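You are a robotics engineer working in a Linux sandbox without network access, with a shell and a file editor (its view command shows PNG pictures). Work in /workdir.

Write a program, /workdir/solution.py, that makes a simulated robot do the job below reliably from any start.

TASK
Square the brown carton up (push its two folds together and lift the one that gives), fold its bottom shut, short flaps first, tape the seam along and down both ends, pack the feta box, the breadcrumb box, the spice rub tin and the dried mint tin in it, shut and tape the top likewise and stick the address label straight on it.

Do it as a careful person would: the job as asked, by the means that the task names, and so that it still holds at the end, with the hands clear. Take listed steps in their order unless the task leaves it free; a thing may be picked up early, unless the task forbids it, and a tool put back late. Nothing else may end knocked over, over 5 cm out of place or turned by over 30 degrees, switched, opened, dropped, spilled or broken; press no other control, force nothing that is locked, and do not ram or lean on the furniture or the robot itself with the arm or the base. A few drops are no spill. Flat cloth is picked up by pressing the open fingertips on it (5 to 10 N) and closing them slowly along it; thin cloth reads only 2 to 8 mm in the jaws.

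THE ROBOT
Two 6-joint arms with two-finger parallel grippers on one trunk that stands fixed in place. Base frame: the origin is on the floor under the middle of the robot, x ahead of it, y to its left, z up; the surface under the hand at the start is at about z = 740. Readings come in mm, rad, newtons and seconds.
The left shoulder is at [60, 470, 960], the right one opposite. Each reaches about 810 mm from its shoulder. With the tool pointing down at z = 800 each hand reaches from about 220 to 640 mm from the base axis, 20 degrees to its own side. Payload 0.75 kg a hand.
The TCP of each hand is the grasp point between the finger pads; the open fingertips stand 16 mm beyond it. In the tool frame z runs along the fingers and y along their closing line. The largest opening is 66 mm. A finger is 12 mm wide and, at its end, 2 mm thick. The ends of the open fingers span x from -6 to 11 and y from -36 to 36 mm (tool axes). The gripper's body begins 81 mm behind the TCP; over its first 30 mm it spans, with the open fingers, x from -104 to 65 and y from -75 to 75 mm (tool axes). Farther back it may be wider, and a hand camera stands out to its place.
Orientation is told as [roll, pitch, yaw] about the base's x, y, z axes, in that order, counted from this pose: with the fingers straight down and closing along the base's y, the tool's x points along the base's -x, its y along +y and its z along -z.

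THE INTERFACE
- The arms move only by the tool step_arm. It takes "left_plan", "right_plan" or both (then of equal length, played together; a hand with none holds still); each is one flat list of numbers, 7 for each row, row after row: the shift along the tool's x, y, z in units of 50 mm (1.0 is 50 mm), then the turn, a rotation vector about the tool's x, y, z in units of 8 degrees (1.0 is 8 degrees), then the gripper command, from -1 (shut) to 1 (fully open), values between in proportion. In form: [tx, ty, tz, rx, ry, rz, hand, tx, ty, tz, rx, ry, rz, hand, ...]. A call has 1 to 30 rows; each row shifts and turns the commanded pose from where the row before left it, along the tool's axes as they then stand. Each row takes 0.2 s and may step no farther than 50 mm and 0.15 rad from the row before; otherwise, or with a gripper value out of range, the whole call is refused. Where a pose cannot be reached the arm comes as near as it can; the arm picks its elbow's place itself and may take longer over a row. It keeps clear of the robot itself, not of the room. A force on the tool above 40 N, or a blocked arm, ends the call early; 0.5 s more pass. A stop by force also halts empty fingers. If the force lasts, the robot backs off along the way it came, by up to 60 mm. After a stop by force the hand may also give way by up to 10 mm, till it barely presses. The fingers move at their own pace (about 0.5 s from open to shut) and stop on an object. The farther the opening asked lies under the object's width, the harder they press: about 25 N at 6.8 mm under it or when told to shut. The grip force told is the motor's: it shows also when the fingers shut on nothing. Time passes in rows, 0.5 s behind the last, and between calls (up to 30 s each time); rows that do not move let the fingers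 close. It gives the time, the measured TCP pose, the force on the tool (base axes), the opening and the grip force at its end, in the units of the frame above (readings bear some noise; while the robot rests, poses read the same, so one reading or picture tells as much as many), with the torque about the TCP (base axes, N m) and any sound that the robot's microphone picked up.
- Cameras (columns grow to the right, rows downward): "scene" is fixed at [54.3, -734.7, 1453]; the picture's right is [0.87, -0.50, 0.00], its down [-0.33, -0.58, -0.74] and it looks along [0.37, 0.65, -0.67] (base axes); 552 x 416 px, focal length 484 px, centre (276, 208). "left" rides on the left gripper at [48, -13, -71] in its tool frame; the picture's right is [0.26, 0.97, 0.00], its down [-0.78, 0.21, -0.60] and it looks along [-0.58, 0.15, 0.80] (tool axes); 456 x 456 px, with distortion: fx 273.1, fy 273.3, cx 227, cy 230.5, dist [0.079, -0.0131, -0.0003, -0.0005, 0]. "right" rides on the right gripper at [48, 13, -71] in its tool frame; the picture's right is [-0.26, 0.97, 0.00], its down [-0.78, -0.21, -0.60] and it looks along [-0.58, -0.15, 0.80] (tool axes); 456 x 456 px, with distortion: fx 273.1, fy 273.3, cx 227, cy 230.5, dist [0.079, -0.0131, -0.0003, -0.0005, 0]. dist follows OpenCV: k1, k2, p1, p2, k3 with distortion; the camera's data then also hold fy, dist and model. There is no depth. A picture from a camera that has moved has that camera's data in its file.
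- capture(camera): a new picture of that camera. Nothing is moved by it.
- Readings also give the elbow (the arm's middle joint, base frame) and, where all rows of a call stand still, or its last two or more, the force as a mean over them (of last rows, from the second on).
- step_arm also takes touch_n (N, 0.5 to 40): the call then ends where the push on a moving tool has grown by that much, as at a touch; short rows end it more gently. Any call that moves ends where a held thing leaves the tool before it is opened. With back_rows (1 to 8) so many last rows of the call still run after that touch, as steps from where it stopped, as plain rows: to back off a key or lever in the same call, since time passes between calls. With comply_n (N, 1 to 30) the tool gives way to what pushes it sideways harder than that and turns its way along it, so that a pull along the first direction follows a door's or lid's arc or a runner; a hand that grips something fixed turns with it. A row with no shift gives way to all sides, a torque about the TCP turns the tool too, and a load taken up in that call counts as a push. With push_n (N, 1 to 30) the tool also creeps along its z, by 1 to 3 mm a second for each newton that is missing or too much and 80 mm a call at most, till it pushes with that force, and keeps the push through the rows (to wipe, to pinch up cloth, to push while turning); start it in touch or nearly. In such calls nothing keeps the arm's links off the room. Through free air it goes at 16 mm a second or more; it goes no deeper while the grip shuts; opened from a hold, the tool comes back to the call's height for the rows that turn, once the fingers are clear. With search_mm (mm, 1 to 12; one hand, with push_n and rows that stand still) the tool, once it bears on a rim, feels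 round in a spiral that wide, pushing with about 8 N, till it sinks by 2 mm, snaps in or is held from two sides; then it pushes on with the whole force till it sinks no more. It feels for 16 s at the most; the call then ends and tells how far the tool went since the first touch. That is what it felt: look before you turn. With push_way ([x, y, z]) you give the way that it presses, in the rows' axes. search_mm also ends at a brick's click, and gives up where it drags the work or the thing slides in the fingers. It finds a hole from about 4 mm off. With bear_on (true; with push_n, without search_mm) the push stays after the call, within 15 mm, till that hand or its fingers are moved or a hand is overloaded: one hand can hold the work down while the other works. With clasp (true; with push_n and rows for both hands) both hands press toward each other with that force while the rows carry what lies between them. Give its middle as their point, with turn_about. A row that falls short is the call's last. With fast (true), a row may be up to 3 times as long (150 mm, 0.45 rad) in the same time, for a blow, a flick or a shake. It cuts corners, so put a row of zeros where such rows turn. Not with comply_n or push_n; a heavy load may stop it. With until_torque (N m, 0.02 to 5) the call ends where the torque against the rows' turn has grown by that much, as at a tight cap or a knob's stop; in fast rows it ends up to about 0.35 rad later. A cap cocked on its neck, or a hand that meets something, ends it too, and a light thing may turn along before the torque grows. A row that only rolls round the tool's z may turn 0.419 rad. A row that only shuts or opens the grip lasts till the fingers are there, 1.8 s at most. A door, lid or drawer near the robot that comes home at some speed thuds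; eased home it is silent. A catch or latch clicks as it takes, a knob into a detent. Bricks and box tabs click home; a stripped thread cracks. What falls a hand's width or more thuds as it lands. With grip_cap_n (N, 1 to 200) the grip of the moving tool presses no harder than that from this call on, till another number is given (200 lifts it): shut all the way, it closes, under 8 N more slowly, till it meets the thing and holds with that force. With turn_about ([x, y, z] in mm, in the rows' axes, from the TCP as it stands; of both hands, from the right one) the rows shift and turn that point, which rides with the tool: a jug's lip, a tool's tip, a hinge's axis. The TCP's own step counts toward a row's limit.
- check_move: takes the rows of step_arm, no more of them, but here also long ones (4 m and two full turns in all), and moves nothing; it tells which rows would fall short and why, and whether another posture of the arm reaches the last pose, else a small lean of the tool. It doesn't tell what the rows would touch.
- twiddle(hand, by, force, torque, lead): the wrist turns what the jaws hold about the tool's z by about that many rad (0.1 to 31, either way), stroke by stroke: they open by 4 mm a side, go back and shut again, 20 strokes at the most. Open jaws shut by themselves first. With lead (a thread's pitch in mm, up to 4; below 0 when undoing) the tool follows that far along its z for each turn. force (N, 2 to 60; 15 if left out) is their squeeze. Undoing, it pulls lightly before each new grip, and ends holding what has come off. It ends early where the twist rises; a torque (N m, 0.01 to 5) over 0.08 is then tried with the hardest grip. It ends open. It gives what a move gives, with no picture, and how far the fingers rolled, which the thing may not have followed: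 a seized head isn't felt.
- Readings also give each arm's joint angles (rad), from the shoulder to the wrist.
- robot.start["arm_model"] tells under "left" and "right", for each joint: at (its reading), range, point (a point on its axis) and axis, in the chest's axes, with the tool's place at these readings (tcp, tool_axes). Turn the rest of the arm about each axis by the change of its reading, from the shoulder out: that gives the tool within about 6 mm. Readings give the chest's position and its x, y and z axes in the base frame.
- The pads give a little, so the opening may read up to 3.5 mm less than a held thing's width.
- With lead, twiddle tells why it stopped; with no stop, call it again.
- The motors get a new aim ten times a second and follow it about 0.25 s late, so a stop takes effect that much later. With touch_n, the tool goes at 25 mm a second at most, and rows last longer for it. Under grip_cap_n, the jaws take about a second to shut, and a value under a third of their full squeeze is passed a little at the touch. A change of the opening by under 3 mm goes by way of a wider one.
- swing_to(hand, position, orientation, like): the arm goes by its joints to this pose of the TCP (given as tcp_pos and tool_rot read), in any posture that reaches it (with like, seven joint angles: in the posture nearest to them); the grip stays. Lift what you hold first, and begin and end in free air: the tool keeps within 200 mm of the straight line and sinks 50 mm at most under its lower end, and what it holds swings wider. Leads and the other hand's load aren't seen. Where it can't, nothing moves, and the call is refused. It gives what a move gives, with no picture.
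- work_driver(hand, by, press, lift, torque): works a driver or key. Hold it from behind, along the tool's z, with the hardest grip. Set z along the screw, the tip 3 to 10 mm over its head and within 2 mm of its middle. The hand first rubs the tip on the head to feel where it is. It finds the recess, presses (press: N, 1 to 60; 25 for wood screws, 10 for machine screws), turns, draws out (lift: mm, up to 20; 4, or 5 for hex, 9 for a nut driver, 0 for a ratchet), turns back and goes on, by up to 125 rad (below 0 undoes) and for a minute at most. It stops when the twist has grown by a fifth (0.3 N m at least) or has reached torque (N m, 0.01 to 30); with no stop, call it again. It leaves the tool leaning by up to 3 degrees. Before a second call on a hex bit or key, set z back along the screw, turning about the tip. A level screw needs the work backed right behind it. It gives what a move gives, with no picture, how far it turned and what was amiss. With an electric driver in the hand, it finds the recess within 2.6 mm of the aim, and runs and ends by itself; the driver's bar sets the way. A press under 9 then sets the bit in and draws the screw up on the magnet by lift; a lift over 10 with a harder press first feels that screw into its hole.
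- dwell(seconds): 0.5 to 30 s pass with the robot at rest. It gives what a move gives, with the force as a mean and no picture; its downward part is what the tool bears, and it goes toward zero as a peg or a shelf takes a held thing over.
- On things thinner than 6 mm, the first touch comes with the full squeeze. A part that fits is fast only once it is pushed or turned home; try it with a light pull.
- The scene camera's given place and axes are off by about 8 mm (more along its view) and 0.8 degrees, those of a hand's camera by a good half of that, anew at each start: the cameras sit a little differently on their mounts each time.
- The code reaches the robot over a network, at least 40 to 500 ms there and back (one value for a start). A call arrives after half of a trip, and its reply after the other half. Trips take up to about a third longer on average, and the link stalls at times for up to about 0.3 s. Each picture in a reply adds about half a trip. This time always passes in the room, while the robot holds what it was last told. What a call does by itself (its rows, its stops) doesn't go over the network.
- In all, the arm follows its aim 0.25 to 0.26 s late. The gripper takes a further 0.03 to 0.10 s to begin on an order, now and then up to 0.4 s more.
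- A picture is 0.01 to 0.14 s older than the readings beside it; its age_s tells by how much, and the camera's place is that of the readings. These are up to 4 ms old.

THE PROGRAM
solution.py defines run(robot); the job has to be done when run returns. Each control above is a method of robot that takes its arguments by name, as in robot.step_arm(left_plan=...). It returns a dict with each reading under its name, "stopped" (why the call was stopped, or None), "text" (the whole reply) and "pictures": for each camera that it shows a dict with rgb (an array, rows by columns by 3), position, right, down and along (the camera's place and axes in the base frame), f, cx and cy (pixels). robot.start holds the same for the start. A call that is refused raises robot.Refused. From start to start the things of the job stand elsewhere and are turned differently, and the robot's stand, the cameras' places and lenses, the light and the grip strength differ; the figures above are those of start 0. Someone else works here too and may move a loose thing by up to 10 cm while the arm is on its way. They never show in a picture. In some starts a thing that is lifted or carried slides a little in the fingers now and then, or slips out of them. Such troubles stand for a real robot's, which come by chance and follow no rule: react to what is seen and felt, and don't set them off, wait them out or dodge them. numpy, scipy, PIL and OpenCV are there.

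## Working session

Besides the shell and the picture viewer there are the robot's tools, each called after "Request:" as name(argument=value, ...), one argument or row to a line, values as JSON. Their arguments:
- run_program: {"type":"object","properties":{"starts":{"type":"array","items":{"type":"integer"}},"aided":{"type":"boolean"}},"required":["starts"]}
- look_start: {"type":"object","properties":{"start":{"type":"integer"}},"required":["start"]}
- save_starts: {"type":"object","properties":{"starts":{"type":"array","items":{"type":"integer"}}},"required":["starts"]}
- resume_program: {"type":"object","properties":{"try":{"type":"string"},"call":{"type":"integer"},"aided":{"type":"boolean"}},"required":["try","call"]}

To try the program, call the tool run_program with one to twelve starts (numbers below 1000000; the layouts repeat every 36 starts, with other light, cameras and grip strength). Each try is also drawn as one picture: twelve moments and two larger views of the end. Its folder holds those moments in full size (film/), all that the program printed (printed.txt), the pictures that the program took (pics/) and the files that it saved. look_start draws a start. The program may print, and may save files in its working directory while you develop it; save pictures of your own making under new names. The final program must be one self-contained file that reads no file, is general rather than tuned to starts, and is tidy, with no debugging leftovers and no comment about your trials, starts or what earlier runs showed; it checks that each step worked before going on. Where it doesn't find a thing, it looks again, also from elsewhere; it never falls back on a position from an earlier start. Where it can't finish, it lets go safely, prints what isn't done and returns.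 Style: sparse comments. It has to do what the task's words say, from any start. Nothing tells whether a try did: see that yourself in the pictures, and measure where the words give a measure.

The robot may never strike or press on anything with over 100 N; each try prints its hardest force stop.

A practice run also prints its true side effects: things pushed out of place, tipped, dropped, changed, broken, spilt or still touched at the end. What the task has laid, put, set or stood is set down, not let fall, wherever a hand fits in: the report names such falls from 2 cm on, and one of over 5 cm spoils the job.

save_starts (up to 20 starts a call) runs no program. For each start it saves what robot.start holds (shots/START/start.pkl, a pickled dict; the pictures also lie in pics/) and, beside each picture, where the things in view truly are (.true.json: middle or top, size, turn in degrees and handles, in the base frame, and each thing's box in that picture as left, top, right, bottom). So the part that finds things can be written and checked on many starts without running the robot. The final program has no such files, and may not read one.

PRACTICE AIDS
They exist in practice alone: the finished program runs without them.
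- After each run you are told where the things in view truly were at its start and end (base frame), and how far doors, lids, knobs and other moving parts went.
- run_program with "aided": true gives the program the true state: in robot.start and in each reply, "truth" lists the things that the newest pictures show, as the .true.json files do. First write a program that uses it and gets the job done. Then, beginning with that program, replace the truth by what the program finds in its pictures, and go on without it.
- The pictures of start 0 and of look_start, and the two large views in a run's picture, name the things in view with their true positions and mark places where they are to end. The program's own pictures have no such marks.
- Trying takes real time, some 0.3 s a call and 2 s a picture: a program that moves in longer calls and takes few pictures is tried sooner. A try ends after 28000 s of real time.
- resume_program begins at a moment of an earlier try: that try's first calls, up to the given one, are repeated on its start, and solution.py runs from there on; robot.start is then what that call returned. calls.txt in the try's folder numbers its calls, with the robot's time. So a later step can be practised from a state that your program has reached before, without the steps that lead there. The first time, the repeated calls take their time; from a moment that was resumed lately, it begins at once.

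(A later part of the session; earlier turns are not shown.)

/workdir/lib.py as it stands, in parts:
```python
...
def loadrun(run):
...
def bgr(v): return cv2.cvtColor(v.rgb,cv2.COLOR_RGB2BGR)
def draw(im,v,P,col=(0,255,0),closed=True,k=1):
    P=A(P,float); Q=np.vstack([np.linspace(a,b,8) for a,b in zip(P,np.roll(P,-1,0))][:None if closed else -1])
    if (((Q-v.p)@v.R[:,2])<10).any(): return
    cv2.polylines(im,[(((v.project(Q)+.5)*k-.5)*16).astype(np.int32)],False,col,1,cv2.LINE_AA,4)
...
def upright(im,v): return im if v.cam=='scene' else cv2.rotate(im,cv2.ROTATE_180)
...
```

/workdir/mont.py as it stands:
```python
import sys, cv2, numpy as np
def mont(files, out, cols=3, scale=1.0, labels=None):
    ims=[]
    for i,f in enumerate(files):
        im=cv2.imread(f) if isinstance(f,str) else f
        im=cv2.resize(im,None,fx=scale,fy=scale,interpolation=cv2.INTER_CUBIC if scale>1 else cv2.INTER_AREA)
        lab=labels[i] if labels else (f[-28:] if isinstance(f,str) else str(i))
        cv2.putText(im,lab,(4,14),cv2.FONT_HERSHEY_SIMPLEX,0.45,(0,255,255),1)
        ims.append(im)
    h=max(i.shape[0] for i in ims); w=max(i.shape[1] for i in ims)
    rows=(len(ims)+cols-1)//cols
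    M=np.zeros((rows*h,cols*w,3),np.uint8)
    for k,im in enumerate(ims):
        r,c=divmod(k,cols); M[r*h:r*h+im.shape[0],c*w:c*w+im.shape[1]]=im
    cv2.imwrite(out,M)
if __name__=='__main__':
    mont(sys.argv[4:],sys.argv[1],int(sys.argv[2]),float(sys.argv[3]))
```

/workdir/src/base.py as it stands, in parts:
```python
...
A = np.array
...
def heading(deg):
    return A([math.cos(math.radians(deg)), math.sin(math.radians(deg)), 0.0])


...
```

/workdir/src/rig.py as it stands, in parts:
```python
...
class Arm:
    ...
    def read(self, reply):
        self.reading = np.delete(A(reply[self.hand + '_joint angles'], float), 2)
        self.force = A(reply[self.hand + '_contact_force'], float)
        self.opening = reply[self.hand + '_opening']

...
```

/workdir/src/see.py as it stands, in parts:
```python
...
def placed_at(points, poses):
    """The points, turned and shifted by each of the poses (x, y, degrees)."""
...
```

Request:
run_program(
  starts=[25,3,11,16,29,7],
  aided=true,
)

```text
start 25: the program ran to its end; ended at 389 s after 171 calls; force stops 0; side effects: none; picture: runs/060_start25/film.png
truly, at the start (base frame, mm): brown carton middle [460.0, -163.0, 742.0], turned -90.0 degrees; feta box middle [443.0, 239.0, 766.0], turned -92.0 degrees; brown carton inside top [415.0, -163.0, 823.0], turned -90.0 degrees; breadcrumb box middle [347.0, 243.0, 768.0], turned -92.0 degrees; spice rub tin middle [439.0, 129.0, 767.0], turned 178.0 degrees; dried mint tin middle [343.0, 133.0, 769.0], turned 178.0 degrees; address label middle [581.0, 60.0, 815.0], turned -90.0 degrees; goods board middle [393.0, 193.0, 744.0], turned 178.0 degrees; brown carton left bottom flap middle [372.0, -128.0, 748.0], turned to 0.0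 degrees (shut 90.0, open 0.0); brown carton front bottom flap middle [368.0, -163.0, 742.0], turned to 0.0 degrees (shut 90.0, open 0.0); brown carton left wall middle [459.0, -128.0, 748.0], turned to 2.0 degrees (shut 90.0, open 0.0); label feeder middle [607.0, 60.0, 777.0], turned -90.0 degrees; brown carton back bottom flap middle [369.0, -323.0, 751.0], turned to 0.0 degrees (shut 90.0, open 0.0); brown carton right bottom flap middle [373.0, -358.0, 745.0], turned to -0.0 degrees (shut 90.0, open 0.0); brown carton back wall middle [460.0, -323.0, 751.0], turned to 178.0 degrees (shut 90.0, open 0.0); brown carton left top flap middle [547.0, -127.0, 748.0], turned to 0.0 degrees (shut 90.0, open 0.0)
truly, at the end (base frame, mm): brown carton middle [460.0, -163.0, 742.0], turned -90.0 degrees; feta box middle [443.0, 239.0, 766.0], turned -92.0 degrees; brown carton inside top [415.0, -163.0, 823.0], turned -90.0 degrees; breadcrumb box middle [347.0, 243.0, 768.0], turned -92.0 degrees; spice rub tin middle [439.0, 129.0, 767.0], turned 178.0 degrees; dried mint tin middle [343.0, 133.0, 769.0], turned 178.0 degrees; address label middle [581.0, 60.0, 815.0], turned -90.0 degrees; brown carton back bottom flap middle [369.0, -323.0, 751.0], turned to 0.0 degrees (shut 90.0, open 0.0); brown carton right bottom flap middle [373.0, -358.0, 745.0], turned to -0.0 degrees (shut 90.0, open 0.0); brown carton left bottom flap middle [372.0, -128.0, 748.0], turned to 0.0 degrees (shut 90.0, open 0.0); brown carton front bottom flap middle [368.0, -163.0, 742.0], turned to 0.0 degrees (shut 90.0, open 0.0); brown carton back wall middle [460.0, -323.0, 751.0], turned to 178.0 degrees (shut 90.0, open 0.0); brown carton left wall middle [459.0, -128.0, 748.0], turned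 to 2.0 degrees (shut 90.0, open 0.0); brown carton right wall middle [461.0, -358.0, 745.0], turned to 2.0 degrees (shut 90.0, open 0.0); brown carton left top flap middle [547.0, -127.0, 748.0], turned to 0.0 degrees (shut 90.0, open 0.0); brown carton front top flap middle [551.0, -162.0, 742.0], turned to 0.0 degrees (shut 90.0, open 0.0)
truly, parts that move: brown carton left bottom flap turns from 90 (shut) to 0 (open) degrees: 0 at the start, 0 to 0 on the way, 0 at the end; brown carton front bottom flap turns from 90 (shut) to 0 (open) degrees: 0 at the start, 0 to 0 on the way, 0 at the end; brown carton left wall turns from 90 (shut) to 0 (open) degrees: 2 at the start, 2 to 2 on the way, 2 at the end; brown carton back bottom flap turns from 90 (shut) to 0 (open) degrees: 0 at the start, 0 to 0 on the way, 0 at the end; brown carton right bottom flap turns from 90 (shut) to 0 (open) degrees: -0 at the start, -0 to -0 on the way, -0 at the end; brown carton back wall turns from 90 (shut) to 0 (open) degrees: 178 at the start, 178 to 178 on the way, 178 at the end; brown carton left top flap turns from 90 (shut) to 0 (open) degrees: 0 at the start, 0 to 0 on the way, 0 at the end; brown carton right wall turns from 90 (shut) to 0 (open) degrees: 2 at the start, 2 to 2 on the way, 2 at the end
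2.  -92.] mv=0 err=16,-0,-1.6 0 2
97 see carton 1 0.24 [ 469. -242.  -89.] mv=14 err=9,0,1.1 0 2
Trouble: the carton did not show from close by
101 see carton 2 0.21 [ 475. -242.  -91.] mv=0 err=15,-0,-1.5 0 2
105 MISS carton 2 0.14 [ 475. -242.  -91.] mv=0 err=15,-0,-1.5 0 2
107 see carton 1 0.24 [ 468. -240.  -90.] mv=12 err=8,2,0.3 0 2
Trouble: the carton did not show from close by
111 see carton 2 0.20 [ 475. -242.  -92.] mv=13 err=15,0,-1.6 0 2
115 MISS carton 2 0.16 [ 475. -242.  -92.] mv=13 err=15,0,-1.6 0 2
117 see carton 1 0.24 [ 468. -240.  -90.] mv=12 err=8,2,0.3 0 2
Trouble: the carton did not show from close by
121 see carton 2 0.20 [ 475. -242.  -92.] mv=13 err=15,-0,-1.7 0 2
125 MISS carton 2 0.13 [ 475. -242.  -92.] mv=13 err=15,-0,-1.7 0 2
127 see carton 1 0.24 [ 468. -240.  -90.] mv=12 err=8,2,0.3 0 2
Trouble: the carton did not show from close by
131 see carton 2 0.21 [ 476. -242.  -91.] mv=0 err=16,-0,-1.5 0 2
135 MISS carton 2 0.15 [ 476. -242.  -91.] mv=0 err=16,-0,-1.5 0 2
137 see carton 1 0.24 [ 468. -240.  -90.] mv=13 err=8,2,0.4 0 2
Trouble: the carton did not show from close by
141 see carton 2 0.20 [ 475. -242.  -92.] mv=1 err=15,0,-1.8 0 2
145 MISS carton 2 0.16 [ 475. -242.  -92.] mv=1 err=15,0,-1.8 0 2
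147 see carton 1 0.24 [ 468. -240.  -90.] mv=13 err=8,2,0.4 0 2
Trouble: the carton did not show from close by
151 see carton 2 0.21 [ 475. -242.  -92.] mv=1 err=15,-0,-1.6 0 2
155 MISS carton 2 0.13 [ 475. -242.  -92.] mv=1 err=15,-0,-1.6 0 2
157 see carton 1 0.25 [ 468. -240.  -90.] mv=12 err=8,2,0.4 0 2
Trouble: the carton did not show from close by
161 see carton 2 0.21 [ 475. -242.  -92.] mv=0 err=15,-0,-1.8 0 2
165 MISS carton 2 0.14 [ 475. -242.  -92.] mv=0 err=15,-0,-1.8 0 2
167 see carton 1 0.23 [ 469. -242.  -89.] mv=14 err=9,0,1.2 0 2
Trouble: the carton did not show from close by
171 see carton 2 0.21 [ 476. -242.  -92.] mv=0 err=16,0,-1.6 0 2
Traceback (most recent call last):
  File "solution.py", line 2197, in <lambda>
    globals().get('STEP', {}).get(k, lambda job: step())(job); rig.mark(job, k+1); print('DONE', k, name, 'call', rig.n, 't', round(rig.reply['time_s']), 'real', round(time.time()-t0))
                                                 ~~~~^^
  File "solution.py", line 2070, in square
    square_up(self.rig, self.sleeve)
    ~~~~~~~~~^^^^^^^^^^^^^^^^^^^^^^^
  File "solution.py", line 1388, in square_up
    raise Failed('the carton does not square up')
<run_path>.Failed: the carton does not square up

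start 3: the program ran to its end; ended at 359 s after 133 calls; force stops 0; side effects: kit carton is still touched; kit carton front bottom is still touched; kit carton front top is still touched; picture: runs/060_start3/film.png
truly, at the start (base frame, mm): feta box middle [428.0, 229.0, 766.0], turned -94.0 degrees; brown carton inside top [415.0, -141.0, 823.0], turned -125.0 degrees; breadcrumb box middle [332.0, 236.0, 768.0], turned -94.0 degrees; spice rub tin middle [420.0, 120.0, 767.0], turned 176.0 degrees; dried mint tin middle [324.0, 127.0, 769.0], turned 176.0 degrees; address label middle [591.0, 68.0, 815.0], turned -95.0 degrees; brown carton back bottom flap middle [285.0, -245.0, 751.0], turned to 0.0 degrees (shut 90.0, open 0.0); brown carton front bottom flap middle [377.0, -114.0, 742.0], turned to 0.0 degrees (shut 90.0, open 0.0); brown carton left bottom flap middle [400.0, -87.0, 748.0], turned to 0.0 degrees (shut 90.0, open 0.0); brown carton right bottom flap middle [269.0, -276.0, 745.0], turned to -0.0 degrees (shut 90.0, open 0.0); brown carton back wall middle [360.0, -297.0, 751.0], turned to 178.0 degrees (shut 90.0, open 0.0); brown carton left wall middle [472.0, -137.0, 748.0], turned to 2.0 degrees (shut 90.0, open 0.0); brown carton right wall middle [340.0, -326.0, 745.0], turned to 2.0 degrees (shut 90.0, open 0.0); goods board middle [376.0, 185.0, 744.0], turned 176.0 degrees; brown carton back top flap middle [435.0, -349.0, 751.0], turned to 0.0 degrees (shut 90.0, open 0.0); brown carton front top flap middle [527.0, -218.0, 742.0], turned to 0.0 degrees (shut 90.0, open 0.0)
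truly, at the end (base frame, mm): brown carton middle [189.0, -224.0, 827.0], turned -127.0 degrees; feta box middle [428.0, 229.0, 766.0], turned -94.0 degrees; brown carton inside top [201.0, -195.0, 914.0], turned -127.0 degrees; spice rub tin middle [420.0, 120.0, 767.0], turned 176.0 degrees; dried mint tin middle [324.0, 127.0, 769.0], turned 176.0 degrees; address label middle [591.0, 68.0, 815.0], turned -95.0 degrees; brown carton back top flap middle [336.0, -276.0, 929.0], turned to 1.1 degrees (shut 90.0, open 0.0); brown carton back wall middle [277.0, -216.0, 964.0], turned to 86.2 degrees (shut 90.0, open 0.0); brown carton back bottom flap middle [217.0, -157.0, 999.0], turned to 0.0 degrees (shut 90.0, open 0.0); brown carton right top flap middle [224.0, -366.0, 900.0], turned to 0.1 degrees (shut 90.0, open 0.0); brown carton right wall middle [167.0, -309.0, 934.0], turned to 93.8 degrees (shut 90.0, open 0.0); brown carton left bottom flap middle [241.0, -75.0, 891.0], turned to 1.2 degrees (shut 90.0, open 0.0); brown carton right bottom flap middle [114.0, -247.0, 964.0], turned to 9.8 degrees (shut 90.0, open 0.0); brown carton left top flap middle [356.0, -189.0, 824.0], turned to -0.0 degrees (shut 90.0, open 0.0); brown carton left wall middle [299.0, -132.0, 857.0], turned to 93.8 degrees (shut 90.0, open 0.0); brown carton front bottom flap middle [129.0, -165.0, 861.0], turned to -0.2 degrees (shut 90.0, open 0.0)
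truly, parts that move: brown carton back bottom flap turns from 90 (shut) to 0 (open) degrees: 0 at the start, 0 to 0 on the way, 0 at the end; brown carton front bottom flap turns from 90 (shut) to 0 (open) degrees: 0 at the start, -0.3 to 0 on the way, -0.2 at the end; brown carton left bottom flap turns from 90 (shut) to 0 (open) degrees: 0 at the start, 0 to 1.4 on the way, 1.2 at the end; brown carton right bottom flap turns from 90 (shut) to 0 (open) degrees: -0 at the start, -0 to 9.9 on the way, 9.8 at the end; brown carton back wall turns from 90 (shut) to 0 (open) degrees: 178 at the start, 45 to 178 on the way, 86.2 at the end; brown carton left wall turns from 90 (shut) to 0 (open) degrees: 2 at the start, 2 to 135 on the way, 93.8 at the end; brown carton right wall turns from 90 (shut) to 0 (open) degrees: 2 at the start, 2 to 135 on the way, 93.8 at the end; brown carton back top flap turns from 90 (shut) to 0 (open) degrees: 0 at the start, 0 to 1.2 on the way, 1.1 at the end
32 see feta box 15 0.83 [422. 228.  86.] mv=164 err=-6,-1,-0.5
32 see breadcrumb box 15 0.85 [327. 235.  85.] mv=195 err=-5,-1,-1.2
32 see spice rub tin 15 0.88 [414. 120.   0.] mv=18 err=-6,-0,0.0
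32 see dried mint tin 15 0.81 [319. 127.   0.] mv=81 err=-5,-0,0.0
32 see address label 15 0.84 [586.  67.  -5.] mv=18 err=-5,-1,-0.2
32 see tape gun 15 0.97 [ 425. -552.    2.] mv=32 err=-9,-1,-0.6
32 see carton 15 0.29 [ 402. -235. -125.] mv=132 err=-5,-4,0.1 0.0 2
DONE 0 finding the things call 32 t 49 real 96
34 see tape gun 1 0.98 [ 429. -554.    3.] mv=5 err=-5,-3,-0.4
39 see tape gun 1 0.63 [ 418. -554.    3.] mv=12 err=-16,-3,0.0
49 see tape gun 1 0.95 [ 441. -731.   -5.] mv=12 err=-4,-2,0.1
59 see carton 2 0.24 [ 408. -233. -100.] mv=0 err=-6,-3,0.0 0 2
63 MISS carton 2 0.15 [ 408. -233. -100.] mv=0 err=-6,-3,0.0 0 2
65 see carton 1 0.28 [ 415. -229. -100.] mv=9 err=1,1,0.3 0 2
Trouble: the carton did not show from close by
69 see carton 2 0.23 [ 414. -234. -100.] mv=0 err=-1,-4,0.4 0 2
73 MISS carton 2 0.15 [ 414. -234. -100.] mv=0 err=-1,-4,0.4 0 2
75 see carton 1 0.28 [ 415. -229. -100.] mv=6 err=0,1,0.2 0 2
Trouble: the carton did not show from close by
79 see carton 2 0.24 [ 408. -233. -100.] mv=0 err=-7,-3,0.0 0 2
83 see carton 2 0.18 [ 415. -227.  -99.] mv=11 err=1,3,0.5 0 2
107 see carton 2 0.23 [ 415. -275.  -86.] mv=0 err=-8,21,0.1 84 92
DONE 1 squaring the carton up call 107 t 215 real 269
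Traceback (most recent call last):
  File "solution.py", line 2073, in stand
    self.box = stand_up(self.rig, self.sleeve)
               ~~~~~~~~^^^^^^^^^^^^^^^^^^^^^^^
  File "solution.py", line 1448, in stand_up
    if inspect(rig, box, sleeve)[0] is box:
       ~~~~~~~^^^^^^^^^^^^^^^^^^
  File "solution.py", line 1194, in inspect
    raise Failed('the carton is not in sight')
<run_path>.Failed: the carton is not in sight

start 11: the program ran to its end; ended at 261 s after 104 calls; force stops 0; side effects: none; picture: runs/060_start11/film.png
truly, at the start (base frame, mm): feta box middle [335.0, 109.0, 766.0], turned -3.0 degrees; brown carton inside top [381.0, -257.0, 823.0], turned -4.0 degrees; breadcrumb box middle [330.0, 14.0, 768.0], turned -3.0 degrees; spice rub tin middle [445.0, 103.0, 767.0], turned -93.0 degrees; dried mint tin middle [439.0, 7.0, 769.0], turned -93.0 degrees; address label middle [576.0, 25.0, 815.0], turned -92.0 degrees; brown carton front bottom flap middle [378.0, -304.0, 742.0], turned to 0.0 degrees (shut 90.0, open 0.0); brown carton left bottom flap middle [343.0, -297.0, 748.0], turned to 0.0 degrees (shut 90.0, open 0.0); brown carton back bottom flap middle [537.0, -314.0, 751.0], turned to 0.0 degrees (shut 90.0, open 0.0); brown carton left wall middle [349.0, -210.0, 748.0], turned to 2.0 degrees (shut 90.0, open 0.0); brown carton back wall middle [543.0, -223.0, 751.0], turned to 178.0 degrees (shut 90.0, open 0.0); brown carton front top flap middle [390.0, -121.0, 742.0], turned to 0.0 degrees (shut 90.0, open 0.0); brown carton left top flap middle [354.0, -123.0, 748.0], turned to 0.0 degrees (shut 90.0, open 0.0); brown carton back top flap middle [549.0, -132.0, 751.0], turned to 0.0 degrees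 (shut 90.0, open 0.0); goods board middle [380.0, 59.0, 744.0], turned -93.0 degrees; carton leaflet middle [758.0, -290.0, 873.0], turned -95.0 degrees
truly, at the end (base frame, mm): brown carton middle [346.0, -259.0, 742.0], turned -62.0 degrees; feta box middle [335.0, 109.0, 766.0], turned -3.0 degrees; brown carton inside top [306.0, -279.0, 823.0], turned -62.0 degrees; breadcrumb box middle [330.0, 14.0, 768.0], turned -3.0 degrees; spice rub tin middle [445.0, 103.0, 767.0], turned -93.0 degrees; dried mint tin middle [439.0, 7.0, 769.0], turned -93.0 degrees; address label middle [576.0, 25.0, 815.0], turned -92.0 degrees; brown carton front top flap middle [426.0, -216.0, 742.0], turned to 0.1 degrees (shut 90.0, open 0.0); brown carton left wall middle [329.0, -228.0, 748.0], turned to 2.0 degrees (shut 90.0, open 0.0); brown carton left top flap middle [406.0, -186.0, 748.0], turned to 0.1 degrees (shut 90.0, open 0.0); brown carton back wall middle [421.0, -400.0, 751.0], turned to 178.0 degrees (shut 90.0, open 0.0); brown carton back top flap middle [501.0, -357.0, 751.0], turned to 0.0 degrees (shut 90.0, open 0.0); brown carton front bottom flap middle [265.0, -301.0, 742.0], turned to 0.1 degrees (shut 90.0, open 0.0); brown carton left bottom flap middle [252.0, -269.0, 748.0], turned to 0.0 degrees (shut 90.0, open 0.0); brown carton back bottom flap middle [340.0, -443.0, 751.0], turned to 0.3 degrees (shut 90.0, open 0.0); goods board middle [380.0, 59.0, 744.0], turned -93.0 degrees
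truly, parts that move: brown carton front bottom flap turns from 90 (shut) to 0 (open) degrees: 0 at the start, 0 to 0.1 on the way, 0.1 at the end; brown carton left bottom flap turns from 90 (shut) to 0 (open) degrees: 0 at the start, 0 to 0 on the way, 0 at the end; brown carton back bottom flap turns from 90 (shut) to 0 (open) degrees: 0 at the start, 0 to 0.5 on the way, 0.3 at the end; brown carton left wall turns from 90 (shut) to 0 (open) degrees: 2 at the start, 2 to 2 on the way, 2 at the end; brown carton back wall turns from 90 (shut) to 0 (open) degrees: 178 at the start, 178 to 178 on the way, 178 at the end; brown carton front top flap turns from 90 (shut) to 0 (open) degrees: 0 at the start, 0 to 0.1 on the way, 0.1 at the end; brown carton left top flap turns from 90 (shut) to 0 (open) degrees: 0 at the start, 0 to 0.4 on the way, 0.1 at the end; brown carton back top flap turns from 90 (shut) to 0 (open) degrees: 0 at the start, 0 to 0 on the way, 0 at the end
32 see feta box 15 0.91 [338. 113.  -7.] mv=69 err=3,4,-3.8
32 see breadcrumb box 15 0.78 [332.  17.  -2.] mv=133 err=2,3,1.5
32 see spice rub tin 15 0.71 [447. 107.   0.] mv=52 err=2,4,-0.0
32 see dried mint tin 15 0.81 [442.  11.   0.] mv=127 err=3,4,-0.0
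32 see address label 15 0.83 [577.  29.  -2.] mv=54 err=1,4,-0.2
32 see tape gun 15 0.91 [ 487. -635.  -21.] mv=139 err=6,3,0.9
32 see carton 15 0.32 [ 468. -214.   -4.] mv=271 err=5,4,0.3 0.0
DONE 0 finding the things call 32 t 50 real 101
34 see tape gun 1 0.88 [ 478. -636.  -23.] mv=11 err=-3,2,-0.6
37 MISS tape gun 1 0.39 [ 478. -636.  -23.] mv=11 err=-3,2,-0.6
40 see tape gun 1 0.84 [ 482. -635.  -22.] mv=4 err=1,3,-0.1
Trouble: the tape gun did not show from close by
41 see tape gun 1 0.84 [ 482. -633.  -21.] mv=3 err=1,5,0.6
43 see tape gun 1 0.94 [ 487. -638.  -22.] mv=7 err=6,0,0.4
48 MISS tape gun 1 0.49 [ 487. -638.  -22.] mv=7 err=6,0,0.4
51 see tape gun 1 0.80 [ 479. -632.  -21.] mv=11 err=-2,6,1.0
Trouble: the tape gun did not show from close by
52 see tape gun 1 0.80 [ 479. -633.  -22.] mv=3 err=-2,5,0.2
54 see tape gun 1 0.89 [ 488. -638.  -22.] mv=10 err=7,-0,0.4
59 see tape gun 1 0.53 [ 486. -637.  -21.] mv=4 err=5,1,1.2
70 see tape gun 1 0.94 [ 431. -730.   -5.] mv=1 err=8,0,0.1
79 see carton 2 0.25 [ 442. -214.   -4.] mv=0 err=6,4,0.1 0
Traceback (most recent call last):
  File "solution.py", line 2070, in square
    square_up(self.rig, self.sleeve)
    ~~~~~~~~~^^^^^^^^^^^^^^^^^^^^^^^
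  File "solution.py", line 1385, in square_up
    inspect(rig, sleeve)
    ~~~~~~~^^^^^^^^^^^^^
  File "solution.py", line 1194, in inspect
    raise Failed('the carton is not in sight')
<run_path>.Failed: the carton is not in sight

start 16: the program ran to its end; ended at 385 s after 125 calls; force stops 0; side effects: kit carton is still touched; kit carton front bottom is still touched; picture: runs/060_start16/film.png
truly, at the start (base frame, mm): brown carton middle [423.0, -169.0, 742.0], turned -96.0 degrees; feta box middle [308.0, 27.0, 766.0], turned 92.0 degrees; brown carton inside top [379.0, -164.0, 823.0], turned -96.0 degrees; breadcrumb box middle [403.0, 30.0, 768.0], turned 92.0 degrees; spice rub tin middle [304.0, 136.0, 767.0], turned 2.0 degrees; dried mint tin middle [400.0, 139.0, 769.0], turned 2.0 degrees; address label middle [573.0, 103.0, 815.0], turned -110.0 degrees; goods board middle [354.0, 76.0, 744.0], turned 2.0 degrees; brown carton left bottom flap middle [340.0, -125.0, 748.0], turned to 0.0 degrees (shut 90.0, open 0.0); brown carton front bottom flap middle [332.0, -159.0, 742.0], turned to 0.0 degrees (shut 90.0, open 0.0); brown carton left wall middle [427.0, -135.0, 748.0], turned to 2.0 degrees (shut 90.0, open 0.0); brown carton back bottom flap middle [315.0, -318.0, 751.0], turned to 0.0 degrees (shut 90.0, open 0.0); brown carton back wall middle [405.0, -328.0, 751.0], turned to 178.0 degrees (shut 90.0, open 0.0); brown carton right bottom flap middle [314.0, -353.0, 745.0], turned to -0.0 degrees (shut 90.0, open 0.0); brown carton left top flap middle [514.0, -144.0, 748.0], turned to 0.0 degrees (shut 90.0, open 0.0); brown carton front top flap middle [514.0, -180.0, 742.0], turned to 0.0 degrees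 (shut 90.0, open 0.0)
truly, at the end (base frame, mm): brown carton middle [256.0, -259.0, 803.0], turned -123.0 degrees; brown carton inside top [251.0, -233.0, 892.0], turned -123.0 degrees; breadcrumb box middle [403.0, 30.0, 768.0], turned 92.0 degrees; spice rub tin middle [304.0, 136.0, 767.0], turned 2.0 degrees; dried mint tin middle [400.0, 139.0, 769.0], turned 2.0 degrees; address label middle [573.0, 103.0, 815.0], turned -110.0 degrees; brown carton back wall middle [319.0, -251.0, 953.0], turned to 87.2 degrees (shut 90.0, open 0.0); brown carton back top flap middle [389.0, -303.0, 927.0], turned to 0.4 degrees (shut 90.0, open 0.0); brown carton back bottom flap middle [249.0, -199.0, 980.0], turned to -0.8 degrees (shut 90.0, open 0.0); brown carton right wall middle [226.0, -351.0, 903.0], turned to 92.8 degrees (shut 90.0, open 0.0); brown carton right top flap middle [293.0, -401.0, 878.0], turned to 0.0 degrees (shut 90.0, open 0.0); brown carton right bottom flap middle [164.0, -295.0, 926.0], turned to 12.1 degrees (shut 90.0, open 0.0); brown carton left wall middle [349.0, -159.0, 853.0], turned to 92.8 degrees (shut 90.0, open 0.0); brown carton left top flap middle [416.0, -209.0, 827.0], turned to -0.0 degrees (shut 90.0, open 0.0); brown carton left bottom flap middle [282.0, -110.0, 878.0], turned to 1.0 degrees (shut 90.0, open 0.0); brown carton front top flap middle [326.0, -312.0, 777.0], turned to 0.9 degrees (shut 90.0, open 0.0)
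truly, parts that move: brown carton left bottom flap turns from 90 (shut) to 0 (open) degrees: 0 at the start, 0 to 1.3 on the way, 1 at the end; brown carton front bottom flap turns from 90 (shut) to 0 (open) degrees: 0 at the start, -0.1 to 1.6 on the way, 1.2 at the end; brown carton left wall turns from 90 (shut) to 0 (open) degrees: 2 at the start, 2 to 135.1 on the way, 92.8 at the end; brown carton back bottom flap turns from 90 (shut) to 0 (open) degrees: 0 at the start, -3.8 to 0 on the way, -0.8 at the end; brown carton back wall turns from 90 (shut) to 0 (open) degrees: 178 at the start, 45 to 178 on the way, 87.2 at the end; brown carton right bottom flap turns from 90 (shut) to 0 (open) degrees: -0 at the start, -0 to 12.2 on the way, 12.1 at the end; brown carton left top flap turns from 90 (shut) to 0 (open) degrees: 0 at the start, 0 to 0 on the way, -0 at the end; brown carton front top flap turns from 90 (shut) to 0 (open) degrees: 0 at the start, 0 to 0.9 on the way, 0.9 at the end
32 see feta box 15 0.78 [307.  26. -90.] mv=207 err=-1,-1,-2.0
32 see breadcrumb box 15 0.83 [405.  30. -89.] mv=170 err=2,-0,-1.2
32 see spice rub tin 15 0.74 [306. 137.   0.] mv=94 err=2,1,-0.0
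32 see dried mint tin 15 0.82 [402. 140.   0.] mv=10 err=2,1,-0.0
32 see address label 15 0.89 [576. 102. -22.] mv=46 err=3,-1,-2.5
32 see tape gun 15 0.95 [ 425. -515.   -8.] mv=49 err=5,-2,0.1
32 see carton 15 0.32 [ 416. -250.  -97.] mv=41 err=2,-2,-0.6 0.0 2
DONE 0 finding the things call 32 t 57 real 89
34 see tape gun 1 0.94 [ 422. -514.   -8.] mv=4 err=2,-1,0.0
37 see tape gun 1 0.59 [ 420. -514.   -8.] mv=2 err=-0,-1,0.0
50 see tape gun 1 0.95 [ 429. -731.   -5.] mv=2 err=-1,-1,-0.2
59 see carton 2 0.23 [ 418. -276.  -95.] mv=0 err=-0,-2,0.6 0 2
69 see carton 2 0.23 [ 417. -289.  -66.] mv=0 err=3,-1,-0.1 0 2
73 see carton 2 0.19 [ 418. -285.  -65.] mv=8 err=3,3,1.4 0 2
100 see carton 2 0.22 [ 403. -355.  -65.] mv=0 err=-2,3,-0.3 90 92
DONE 1 squaring the carton up call 100 t 234 real 254
Traceback (most recent call last):
  File "solution.py", line 2073, in stand
    self.box = stand_up(self.rig, self.sleeve)
               ~~~~~~~~^^^^^^^^^^^^^^^^^^^^^^^
  File "solution.py", line 1448, in stand_up
    if inspect(rig, box, sleeve)[0] is box:
       ~~~~~~~^^^^^^^^^^^^^^^^^^
  File "solution.py", line 1194, in inspect
    raise Failed('the carton is not in sight')
<run_path>.Failed: the carton is not in sight

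start 29: the program ran to its end; ended at 269 s after 132 calls; force stops 0; side effects: none; picture: runs/060_start29/film.png
truly, at the start (base frame, mm): brown carton middle [461.0, -258.0, 742.0], turned -78.0 degrees; feta box middle [360.0, 63.0, 766.0], turned -3.0 degrees; brown carton inside top [417.0, -267.0, 823.0], turned -78.0 degrees; breadcrumb box middle [354.0, -33.0, 768.0], turned -3.0 degrees; spice rub tin middle [470.0, 57.0, 767.0], turned -93.0 degrees; dried mint tin middle [464.0, -39.0, 769.0], turned -93.0 degrees; address label middle [591.0, -29.0, 815.0], turned -112.0 degrees; brown carton left bottom flap middle [368.0, -242.0, 748.0], turned to 0.0 degrees (shut 90.0, open 0.0); brown carton front bottom flap middle [372.0, -277.0, 742.0], turned to 0.0 degrees (shut 90.0, open 0.0); brown carton left wall middle [453.0, -223.0, 748.0], turned to 2.0 degrees (shut 90.0, open 0.0); goods board middle [405.0, 12.0, 744.0], turned -93.0 degrees; brown carton back bottom flap middle [405.0, -433.0, 751.0], turned to 0.0 degrees (shut 90.0, open 0.0); brown carton back wall middle [495.0, -414.0, 751.0], turned to 178.0 degrees (shut 90.0, open 0.0); brown carton left top flap middle [539.0, -205.0, 748.0], turned to 0.0 degrees (shut 90.0, open 0.0); brown carton front top flap middle [550.0, -238.0, 742.0], turned to 0.0 degrees (shut 90.0, open 0.0); brown carton right bottom flap middle [417.0, -467.0, 745.0], turned to -0.0 degrees (shut 90.0, open 0.0)
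truly, at the end (base frame, mm): brown carton middle [485.0, -258.0, 742.0], turned -110.0 degrees; brown carton inside top [443.0, -243.0, 823.0], turned -110.0 degrees; breadcrumb box middle [354.0, -33.0, 768.0], turned -3.0 degrees; spice rub tin middle [470.0, 57.0, 767.0], turned -93.0 degrees; dried mint tin middle [464.0, -39.0, 769.0], turned -93.0 degrees; address label middle [591.0, -29.0, 815.0], turned -112.0 degrees; brown carton left bottom flap middle [415.0, -195.0, 748.0], turned to 0.0 degrees (shut 90.0, open 0.0); brown carton front bottom flap middle [399.0, -227.0, 742.0], turned to -0.0 degrees (shut 90.0, open 0.0); brown carton back bottom flap middle [344.0, -377.0, 751.0], turned to 0.0 degrees (shut 90.0, open 0.0); brown carton left wall middle [497.0, -225.0, 748.0], turned to 2.0 degrees (shut 90.0, open 0.0); goods board middle [405.0, 12.0, 744.0], turned -93.0 degrees; brown carton right bottom flap middle [335.0, -411.0, 745.0], turned to 0.1 degrees (shut 90.0, open 0.0); brown carton back wall middle [429.0, -408.0, 751.0], turned to 178.0 degrees (shut 90.0, open 0.0); brown carton right wall middle [417.0, -442.0, 745.0], turned to 2.0 degrees (shut 90.0, open 0.0); label feeder middle [615.0, -39.0, 777.0], turned -112.0 degrees; brown carton left top flap middle [579.0, -256.0, 748.0], turned to 0.0 degrees (shut 90.0, open 0.0)
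truly, parts that move: brown carton left bottom flap turns from 90 (shut) to 0 (open) degrees: 0 at the start, 0 to 0 on the way, 0 at the end; brown carton front bottom flap turns from 90 (shut) to 0 (open) degrees: 0 at the start, 0 to 0 on the way, -0 at the end; brown carton left wall turns from 90 (shut) to 0 (open) degrees: 2 at the start, 2 to 2 on the way, 2 at the end; brown carton back bottom flap turns from 90 (shut) to 0 (open) degrees: 0 at the start, 0 to 0 on the way, 0 at the end; brown carton back wall turns from 90 (shut) to 0 (open) degrees: 178 at the start, 178 to 178 on the way, 178 at the end; brown carton left top flap turns from 90 (shut) to 0 (open) degrees: 0 at the start, 0 to 0 on the way, 0 at the end; brown carton front top flap turns from 90 (shut) to 0 (open) degrees: 0 at the start, 0 to 0 on the way, 0 at the end; brown carton right bottom flap turns from 90 (shut) to 0 (open) degrees: -0 at the start, -0 to 0.1 on the way, 0.1 at the end
 478. -334.  -77.] mv=126 err=1,1,0.6 0.0 2
DONE 0 finding the things call 32 t 51 real 85
34 see tape gun 1 0.92 [ 474. -610.   -5.] mv=2 err=2,1,0.8
39 MISS tape gun 1 0.48 [ 474. -610.   -5.] mv=2 err=2,1,0.8
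42 see tape gun 1 1.00 [ 475. -608.   -5.] mv=2 err=3,3,0.9
Trouble: the tape gun did not show from close by
43 see tape gun 1 1.00 [ 477. -608.   -5.] mv=2 err=5,3,1.2
45 see tape gun 1 0.91 [ 475. -611.   -5.] mv=4 err=3,-0,0.8
48 MISS tape gun 1 0.50 [ 475. -611.   -5.] mv=4 err=3,-0,0.8
51 see tape gun 1 1.01 [ 475. -609.   -5.] mv=2 err=3,2,0.9
Trouble: the tape gun did not show from close by
52 see tape gun 1 1.00 [ 476. -610.   -6.] mv=1 err=4,1,0.5
54 see tape gun 1 0.90 [ 475. -611.   -5.] mv=2 err=3,0,0.8
59 MISS tape gun 1 0.50 [ 475. -611.   -5.] mv=2 err=3,0,0.8
62 see tape gun 1 0.97 [ 473. -609.   -6.] mv=3 err=1,2,0.5
Trouble: the tape gun did not show from close by
63 see tape gun 1 1.00 [ 476. -609.   -5.] mv=4 err=4,2,0.9
65 see tape gun 1 0.97 [ 478. -611.   -5.] mv=3 err=6,-0,0.6
70 see tape gun 1 0.50 [ 473. -611.   -5.] mv=5 err=1,-0,1.0
81 see tape gun 1 0.97 [ 430. -732.   -5.] mv=2 err=4,-1,0.8
90 see carton 2 0.21 [ 461. -331. -110.] mv=0 err=3,1,-0.4 0 2
94 see carton 2 0.18 [ 458. -332. -111.] mv=0 err=0,1,-0.7 0 2
98 see carton 2 0.19 [ 458. -331. -111.] mv=0 err=1,1,-0.8 0 2
102 see carton 2 0.18 [ 458. -332. -111.] mv=0 err=-0,1,-0.8 0 2
106 see carton 2 0.20 [ 458. -331. -111.] mv=0 err=-0,1,-0.7 0 2
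110 see carton 2 0.19 [ 458. -331. -111.] mv=0 err=-0,1,-0.9 0 2
114 see carton 2 0.20 [ 458. -331. -111.] mv=0 err=-0,1,-0.6 0 2
118 see carton 2 0.19 [ 458. -331. -111.] mv=1 err=0,1,-0.9 0 2
122 see carton 2 0.19 [ 458. -331. -111.] mv=0 err=0,1,-0.6 0 2
126 see carton 2 0.19 [ 458. -331. -111.] mv=0 err=0,1,-0.6 0 2
128 see carton 2 0.19 [ 458. -331. -111.] mv=0 err=-0,1,-0.7 0 2
132 see carton 2 0.17 [ 458. -331. -111.] mv=1 err=-0,1,-0.7 0 2
Traceback (most recent call last):
  File "solution.py", line 2197, in <lambda>
    globals().get('STEP', {}).get(k, lambda job: step())(job); rig.mark(job, k+1); print('DONE', k, name, 'call', rig.n, 't', round(rig.reply['time_s']), 'real', round(time.time()-t0))
                                                 ~~~~^^
  File "solution.py", line 2070, in square
    square_up(self.rig, self.sleeve)
    ~~~~~~~~~^^^^^^^^^^^^^^^^^^^^^^^
  File "solution.py", line 1388, in square_up
    raise Failed('the carton does not square up')
<run_path>.Failed: the carton does not square up

start 7: the program ran to its end; ended at 305 s after 107 calls; force stops 0; side effects: kit carton is still touched; kit carton front bottom is still touched; picture: runs/060_start7/film.png
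truly, at the start (base frame, mm): brown carton middle [422.0, -60.0, 742.0], turned -90.0 degrees; feta box middle [425.0, 255.0, 766.0], turned 177.0 degrees; brown carton inside top [377.0, -60.0, 823.0], turned -90.0 degrees; breadcrumb box middle [431.0, 351.0, 768.0], turned 177.0 degrees; spice rub tin middle [315.0, 261.0, 767.0], turned 87.0 degrees; dried mint tin middle [321.0, 357.0, 769.0], turned 87.0 degrees; address label middle [581.0, 160.0, 815.0], turned -90.0 degrees; brown carton left bottom flap middle [335.0, -25.0, 748.0], turned to 0.0 degrees (shut 90.0, open 0.0); brown carton front bottom flap middle [331.0, -60.0, 742.0], turned to 0.0 degrees (shut 90.0, open 0.0); goods board middle [380.0, 306.0, 744.0], turned 87.0 degrees; brown carton left wall middle [422.0, -25.0, 748.0], turned to 2.0 degrees (shut 90.0, open 0.0); brown carton back bottom flap middle [331.0, -220.0, 751.0], turned to 0.0 degrees (shut 90.0, open 0.0); brown carton back wall middle [422.0, -220.0, 751.0], turned to 178.0 degrees (shut 90.0, open 0.0); brown carton right bottom flap middle [335.0, -255.0, 745.0], turned to -0.0 degrees (shut 90.0, open 0.0); brown carton left top flap middle [509.0, -25.0, 748.0], turned to 0.0 degrees (shut 90.0, open 0.0); brown carton front top flap middle [513.0, -60.0, 742.0], turned to 0.0 degrees (shut 90.0, open 0.0)
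truly, at the end (base frame, mm): brown carton middle [198.0, -247.0, 822.0], turned -117.0 degrees; brown carton inside top [203.0, -224.0, 912.0], turned -117.0 degrees; address label middle [581.0, 160.0, 815.0], turned -90.0 degrees; brown carton back wall middle [285.0, -229.0, 959.0], turned to 82.6 degrees (shut 90.0, open 0.0); brown carton back top flap middle [354.0, -276.0, 921.0], turned to 0.8 degrees (shut 90.0, open 0.0); brown carton back bottom flap middle [217.0, -183.0, 998.0], turned to -0.8 degrees (shut 90.0, open 0.0); brown carton right wall middle [189.0, -338.0, 920.0], turned to 97.4 degrees (shut 90.0, open 0.0); brown carton right top flap middle [255.0, -383.0, 883.0], turned to 0.0 degrees (shut 90.0, open 0.0); brown carton left bottom flap middle [228.0, -93.0, 899.0], turned to 0.3 degrees (shut 90.0, open 0.0); brown carton right bottom flap middle [127.0, -287.0, 952.0], turned to 12.4 degrees (shut 90.0, open 0.0); brown carton left wall middle [293.0, -137.0, 862.0], turned to 97.4 degrees (shut 90.0, open 0.0); brown carton left top flap middle [359.0, -182.0, 826.0], turned to -0.0 degrees (shut 90.0, open 0.0); brown carton front top flap middle [267.0, -293.0, 785.0], turned to 1.0 degrees (shut 90.0, open 0.0); brown carton front bottom flap middle [128.0, -200.0, 860.0], turned to -0.7 degrees (shut 90.0, open 0.0)
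truly, parts that move: brown carton left bottom flap turns from 90 (shut) to 0 (open) degrees: 0 at the start, 0 to 0.3 on the way, 0.3 at the end; brown carton front bottom flap turns from 90 (shut) to 0 (open) degrees: 0 at the start, -0.8 to 0.1 on the way, -0.7 at the end; brown carton left wall turns from 90 (shut) to 0 (open) degrees: 2 at the start, 2 to 135 on the way, 97.4 at the end; brown carton back bottom flap turns from 90 (shut) to 0 (open) degrees: 0 at the start, -0.9 to 0 on the way, -0.8 at the end; brown carton back wall turns from 90 (shut) to 0 (open) degrees: 178 at the start, 45 to 178 on the way, 82.6 at the end; brown carton right bottom flap turns from 90 (shut) to 0 (open) degrees: -0 at the start, -0 to 12.5 on the way, 12.4 at the end; brown carton left top flap turns from 90 (shut) to 0 (open) degrees: 0 at the start, 0 to 0 on the way, -0 at the end; brown carton front top flap turns from 90 (shut) to 0 (open) degrees: 0 at the start, 0 to 1 on the way, 1 at the end
32 see feta box 15 0.79 [425. 253.  -1.] mv=126 err=0,-2,2.2
32 see breadcrumb box 15 0.83 [429. 352.  -3.] mv=226 err=-2,1,0.0
32 see spice rub tin 15 0.79 [315. 259.   0.] mv=155 err=-0,-2,-0.0
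32 see dried mint tin 15 0.70 [321. 354.   0.] mv=237 err=-0,-3,-0.0
32 see address label 15 0.80 [579. 157.  -1.] mv=78 err=-2,-3,-0.8
32 see tape gun 15 0.85 [ 451. -470.    1.] mv=72 err=9,0,1.2
32 see carton 15 0.28 [ 424. -144.  -90.] mv=107 err=2,-5,0.0 0.0 2
DONE 0 finding the things call 32 t 49 real 89
34 see tape gun 1 0.95 [ 433. -473.   -1.] mv=21 err=-9,-3,-0.8
39 see tape gun 1 0.69 [ 440. -473.    0.] mv=9 err=-2,-3,0.4
52 see tape gun 1 0.97 [ 430. -731.   -5.] mv=1 err=-2,-2,0.1
57 see carton 2 0.19 [ 421. -138.  -91.] mv=8 err=-1,0,-0.9 0.0 2
83 see carton 2 0.23 [ 420. -277.  -86.] mv=0 err=-5,21,-0.1 84 92
DONE 1 squaring the carton up call 83 t 163 real 212
Traceback (most recent call last):
  File "solution.py", line 2073, in stand
    self.box = stand_up(self.rig, self.sleeve)
               ~~~~~~~~^^^^^^^^^^^^^^^^^^^^^^^
  File "solution.py", line 1448, in stand_up
    if inspect(rig, box, sleeve)[0] is box:
       ~~~~~~~^^^^^^^^^^^^^^^^^^
  File "solution.py", line 1194, in inspect
    raise Failed('the carton is not in sight')
<run_path>.Failed: the carton is not in sight
```

View /workdir/runs/060_start16/film.png

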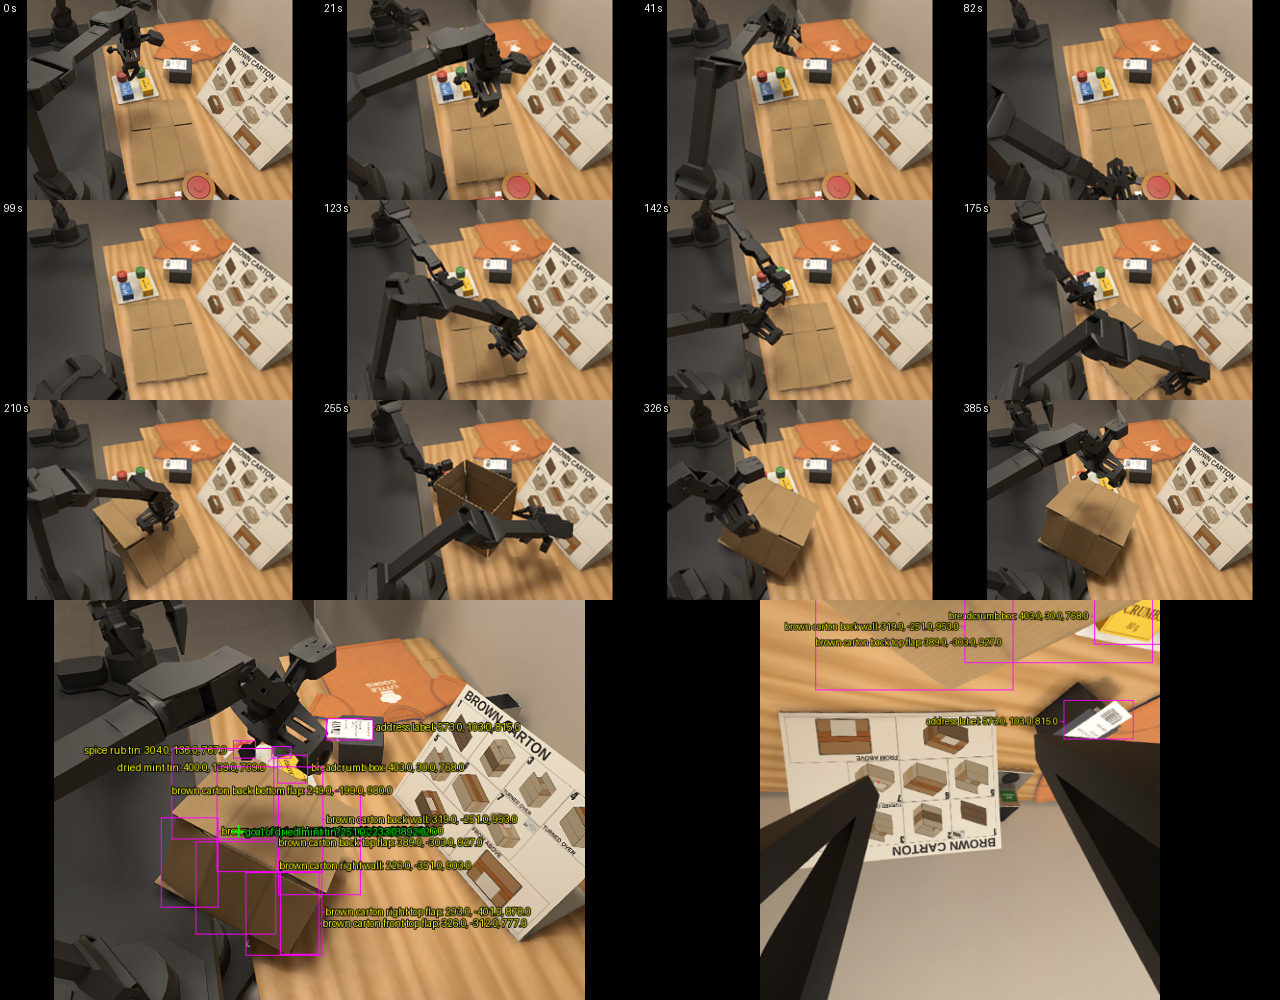

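```bash
cd /workdir && cat lg.py && python3 lg.py 060_start16 100 125; sed -n 30,60p lib.py
```

```text
import sys; from lib import *
log,V,arms=loadrun(sys.argv[1]); lo,hi=int(sys.argv[2]),int(sys.argv[3])
for n,name,kw,o,A_,*who in log:
    if lo<=n<=hi and 'left_tcp_pos' in o:
        s=f"{n} {who[0][0][:9] if who and who[0] else name[:4]} {len(kw.get('left_plan',kw.get('right_plan',[])))//7} t={o['time_s']:.0f}"
        for h in SIDE:
            a=mkarm(A_[h]); p,R=a.pose; s+=f" | {(p+R@MID).round()} e{(p-a.target[0]).round()} F{a.force.round()} {a.opening:.0f}"
        print(s.replace('. ',' ').replace('.]',']'),o.get('heard') or '')
101 clasp_and 10 t=241 | [ 309 -147  898] e[ 1 -0  1] F[ 0 -2  3] 0 | [ 256 -392 1063] e[ 1 -1 -1] F[3 0 1] 66 
102 clasp_and 20 t=246 | [ 307 -146  895] e[-0  1 -3] F[-0 -0  2] 0 | [ 432 -419  904] e[-1 -1  1] F[-7  2  3] 62 
103 clasp_and 3 t=247 | [ 313 -160  847] e[-0  0 -1] F[-4  7  3] 0 | [ 426 -407  853] e[-0 -1 -0] F[-3 -0  3] 62 
104 clasp_and 5 t=249 | [ 321 -175  848] e[ 1 -0  0] F[-10  23   4] 0 | [ 421 -393  854] e[ 1 -1  1] F[ 12 -15  -6] 62 
105 clasp_and 29 t=255 | [ 339 -108  882] e[-1 -1  1] F[-11  15   3] 0 | [ 491 -293  881] e[-1 -1 -0] F[  6 -10   2] 62 
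106 clasp_and 4 t=257 | [ 339 -108  872] e[-1 -1  3] F[-9 16  7] 0 | [ 492 -294  873] e[-0 -2  4] F[-6 -6  7] 62 
107 clasp_and 4 t=259 | [331 -98 873] e[-0 -2  2] F[ 3 -8 -6] 0 | [ 501 -304  872] e[ 0 -1  1] F[-13   0   2] 62 
108 clasp_and 2 t=260 | [318 -81 901] e[-0 -1  0] F[ 2 -7 -5] 0 | [ 513 -320  900] e[-0 -0 -1] F[-14   0   1] 62 
109 inspect 17 t=264 | [316 -79 898] e[-2  0 -2] F[ 1 -3 -4] 0 | [ 270 -297 1070] e[ 0 -2 -1] F[4 2 4] 66 
111 inspect 30 t=271 | [ 369   49 1151] e[-1 -0 -3] F[-6  8 -7] 66 | [ 269 -297 1069] e[-0 -2 -2] F[3 2 2] 66 
112 inspect 8 t=274 | [ 299  -51 1055] e[-0  0  1] F[  5 -10   4] 66 | [ 270 -297 1070] e[ 0 -2 -2] F[3 1 2] 66 
114 inspect 12 t=283 | [ 298  -50 1056] e[-1  1  2] F[ 3 -7  1] 66 | [ 369 -407 1111] e[ 1 -1 -1] F[-5  2 -5] 66 
116 inspect 21 t=298 | [ 298  -49 1057] e[-1  2  3] F[ 2 -4  0] 66 | [ 211 -158 1111] e[ 0 -1 -0] F[-0 -7 -5] 66 
118 inspect 11 t=312 | [ 297  -50 1060] e[-2  2  5] F[ 1 -3 -0] 66 | [ 281 -183 1084] e[ 0 -1 -1] F[4 5 4] 66 
120 inspect 8 t=326 | [ 297  -50 1061] e[-3  2  7] F[-0 -2 -0] 66 | [ 236 -403 1083] e[ 0 -3 -1] F[2 3 4] 66 
122 inspect 6 t=354 | [ 297  -49 1064] e[-2  2  9] F[ 1 -1  1] 66 | [ 366 -285 1084] e[ 0 -2 -1] F[-5 -4 -2] 66 
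124 inspect 5 t=384 | [ 189  -27 1132] e[-1 -0 -0] F[ 1  0 -4] 66 | [ 368 -282 1085] e[2 0 0] F[-1 -1  1] 66 
    t=T['brown carton']; return A([[-115,-131,10],[275,-131,10],[275,131,10],[-115,131,10]])@rot(EZ,t['yaw']).T+t['centre']
def upright(im,v): return im if v.cam=='scene' else cv2.rotate(im,cv2.ROTATE_180)
def sheet(run,out='v/a.png',cols=4,scale=.8,ns=None):
    log,V,arms=loadrun(run); V=[v for v in V if ns is None or v.n in ns]
    mont([upright(bgr(v),v) for v in V],out,cols,scale,[f'{v.n} {v.cam}' for v in V])

def zoom(run,point,ns=None,out='v/a.png',cols=4,k=3,w=60,h=45,cam='scene'):
    log,V,arms=loadrun(run); ims=[]; names=[]
    for v in V:
        if v.cam==cam and (ns is None or v.n in ns):
            u=v.project(point).astype(int); im=np.pad(bgr(v),((200,200),(200,200),(0,0)))[u[1]+200-h:u[1]+200+h,u[0]+200-w:u[0]+200+w]
            ims.append(cv2.resize(im,None,fx=k,fy=k,interpolation=cv2.INTER_CUBIC)); names.append(str(v.n))
    mont(ims,out,cols,1,names)
```

```bash
cd /workdir && cat >> lib.py <<'E'
def true_sleeve(v, last={}):
    T=v.truth; t=T.get('brown carton')
    if t: return A([*(A(t['centre'])+79*heading(t['yaw']))[:2],t['yaw']])
def over(v,lines,pose,col=(0,255,0),im=None):
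    im=bgr(v) if im is None else im
    for l in placed_at(A(lines,float),pose): draw(im,v,l,col,False)
    return im
E
python3 - <<'E'
exec(open('/workdir/lib.py').read())
ims=[];N=[]
for run,ns in (('060_start25',(99,101,104,105,107)),('060_start29',(88,90)),('060_start11',None)):
    log,V,arms=loadrun(run); V=[v for v in V if v.n in ns] if ns else V[-8:-3]
    for v in V:
        ims.append(upright(bgr(v),v)); N.append(f'{run[4:]} {v.n} {v.cam}')
mont(ims,'v/a.png',4,.9,N)
E
```

```text
(no output)
```

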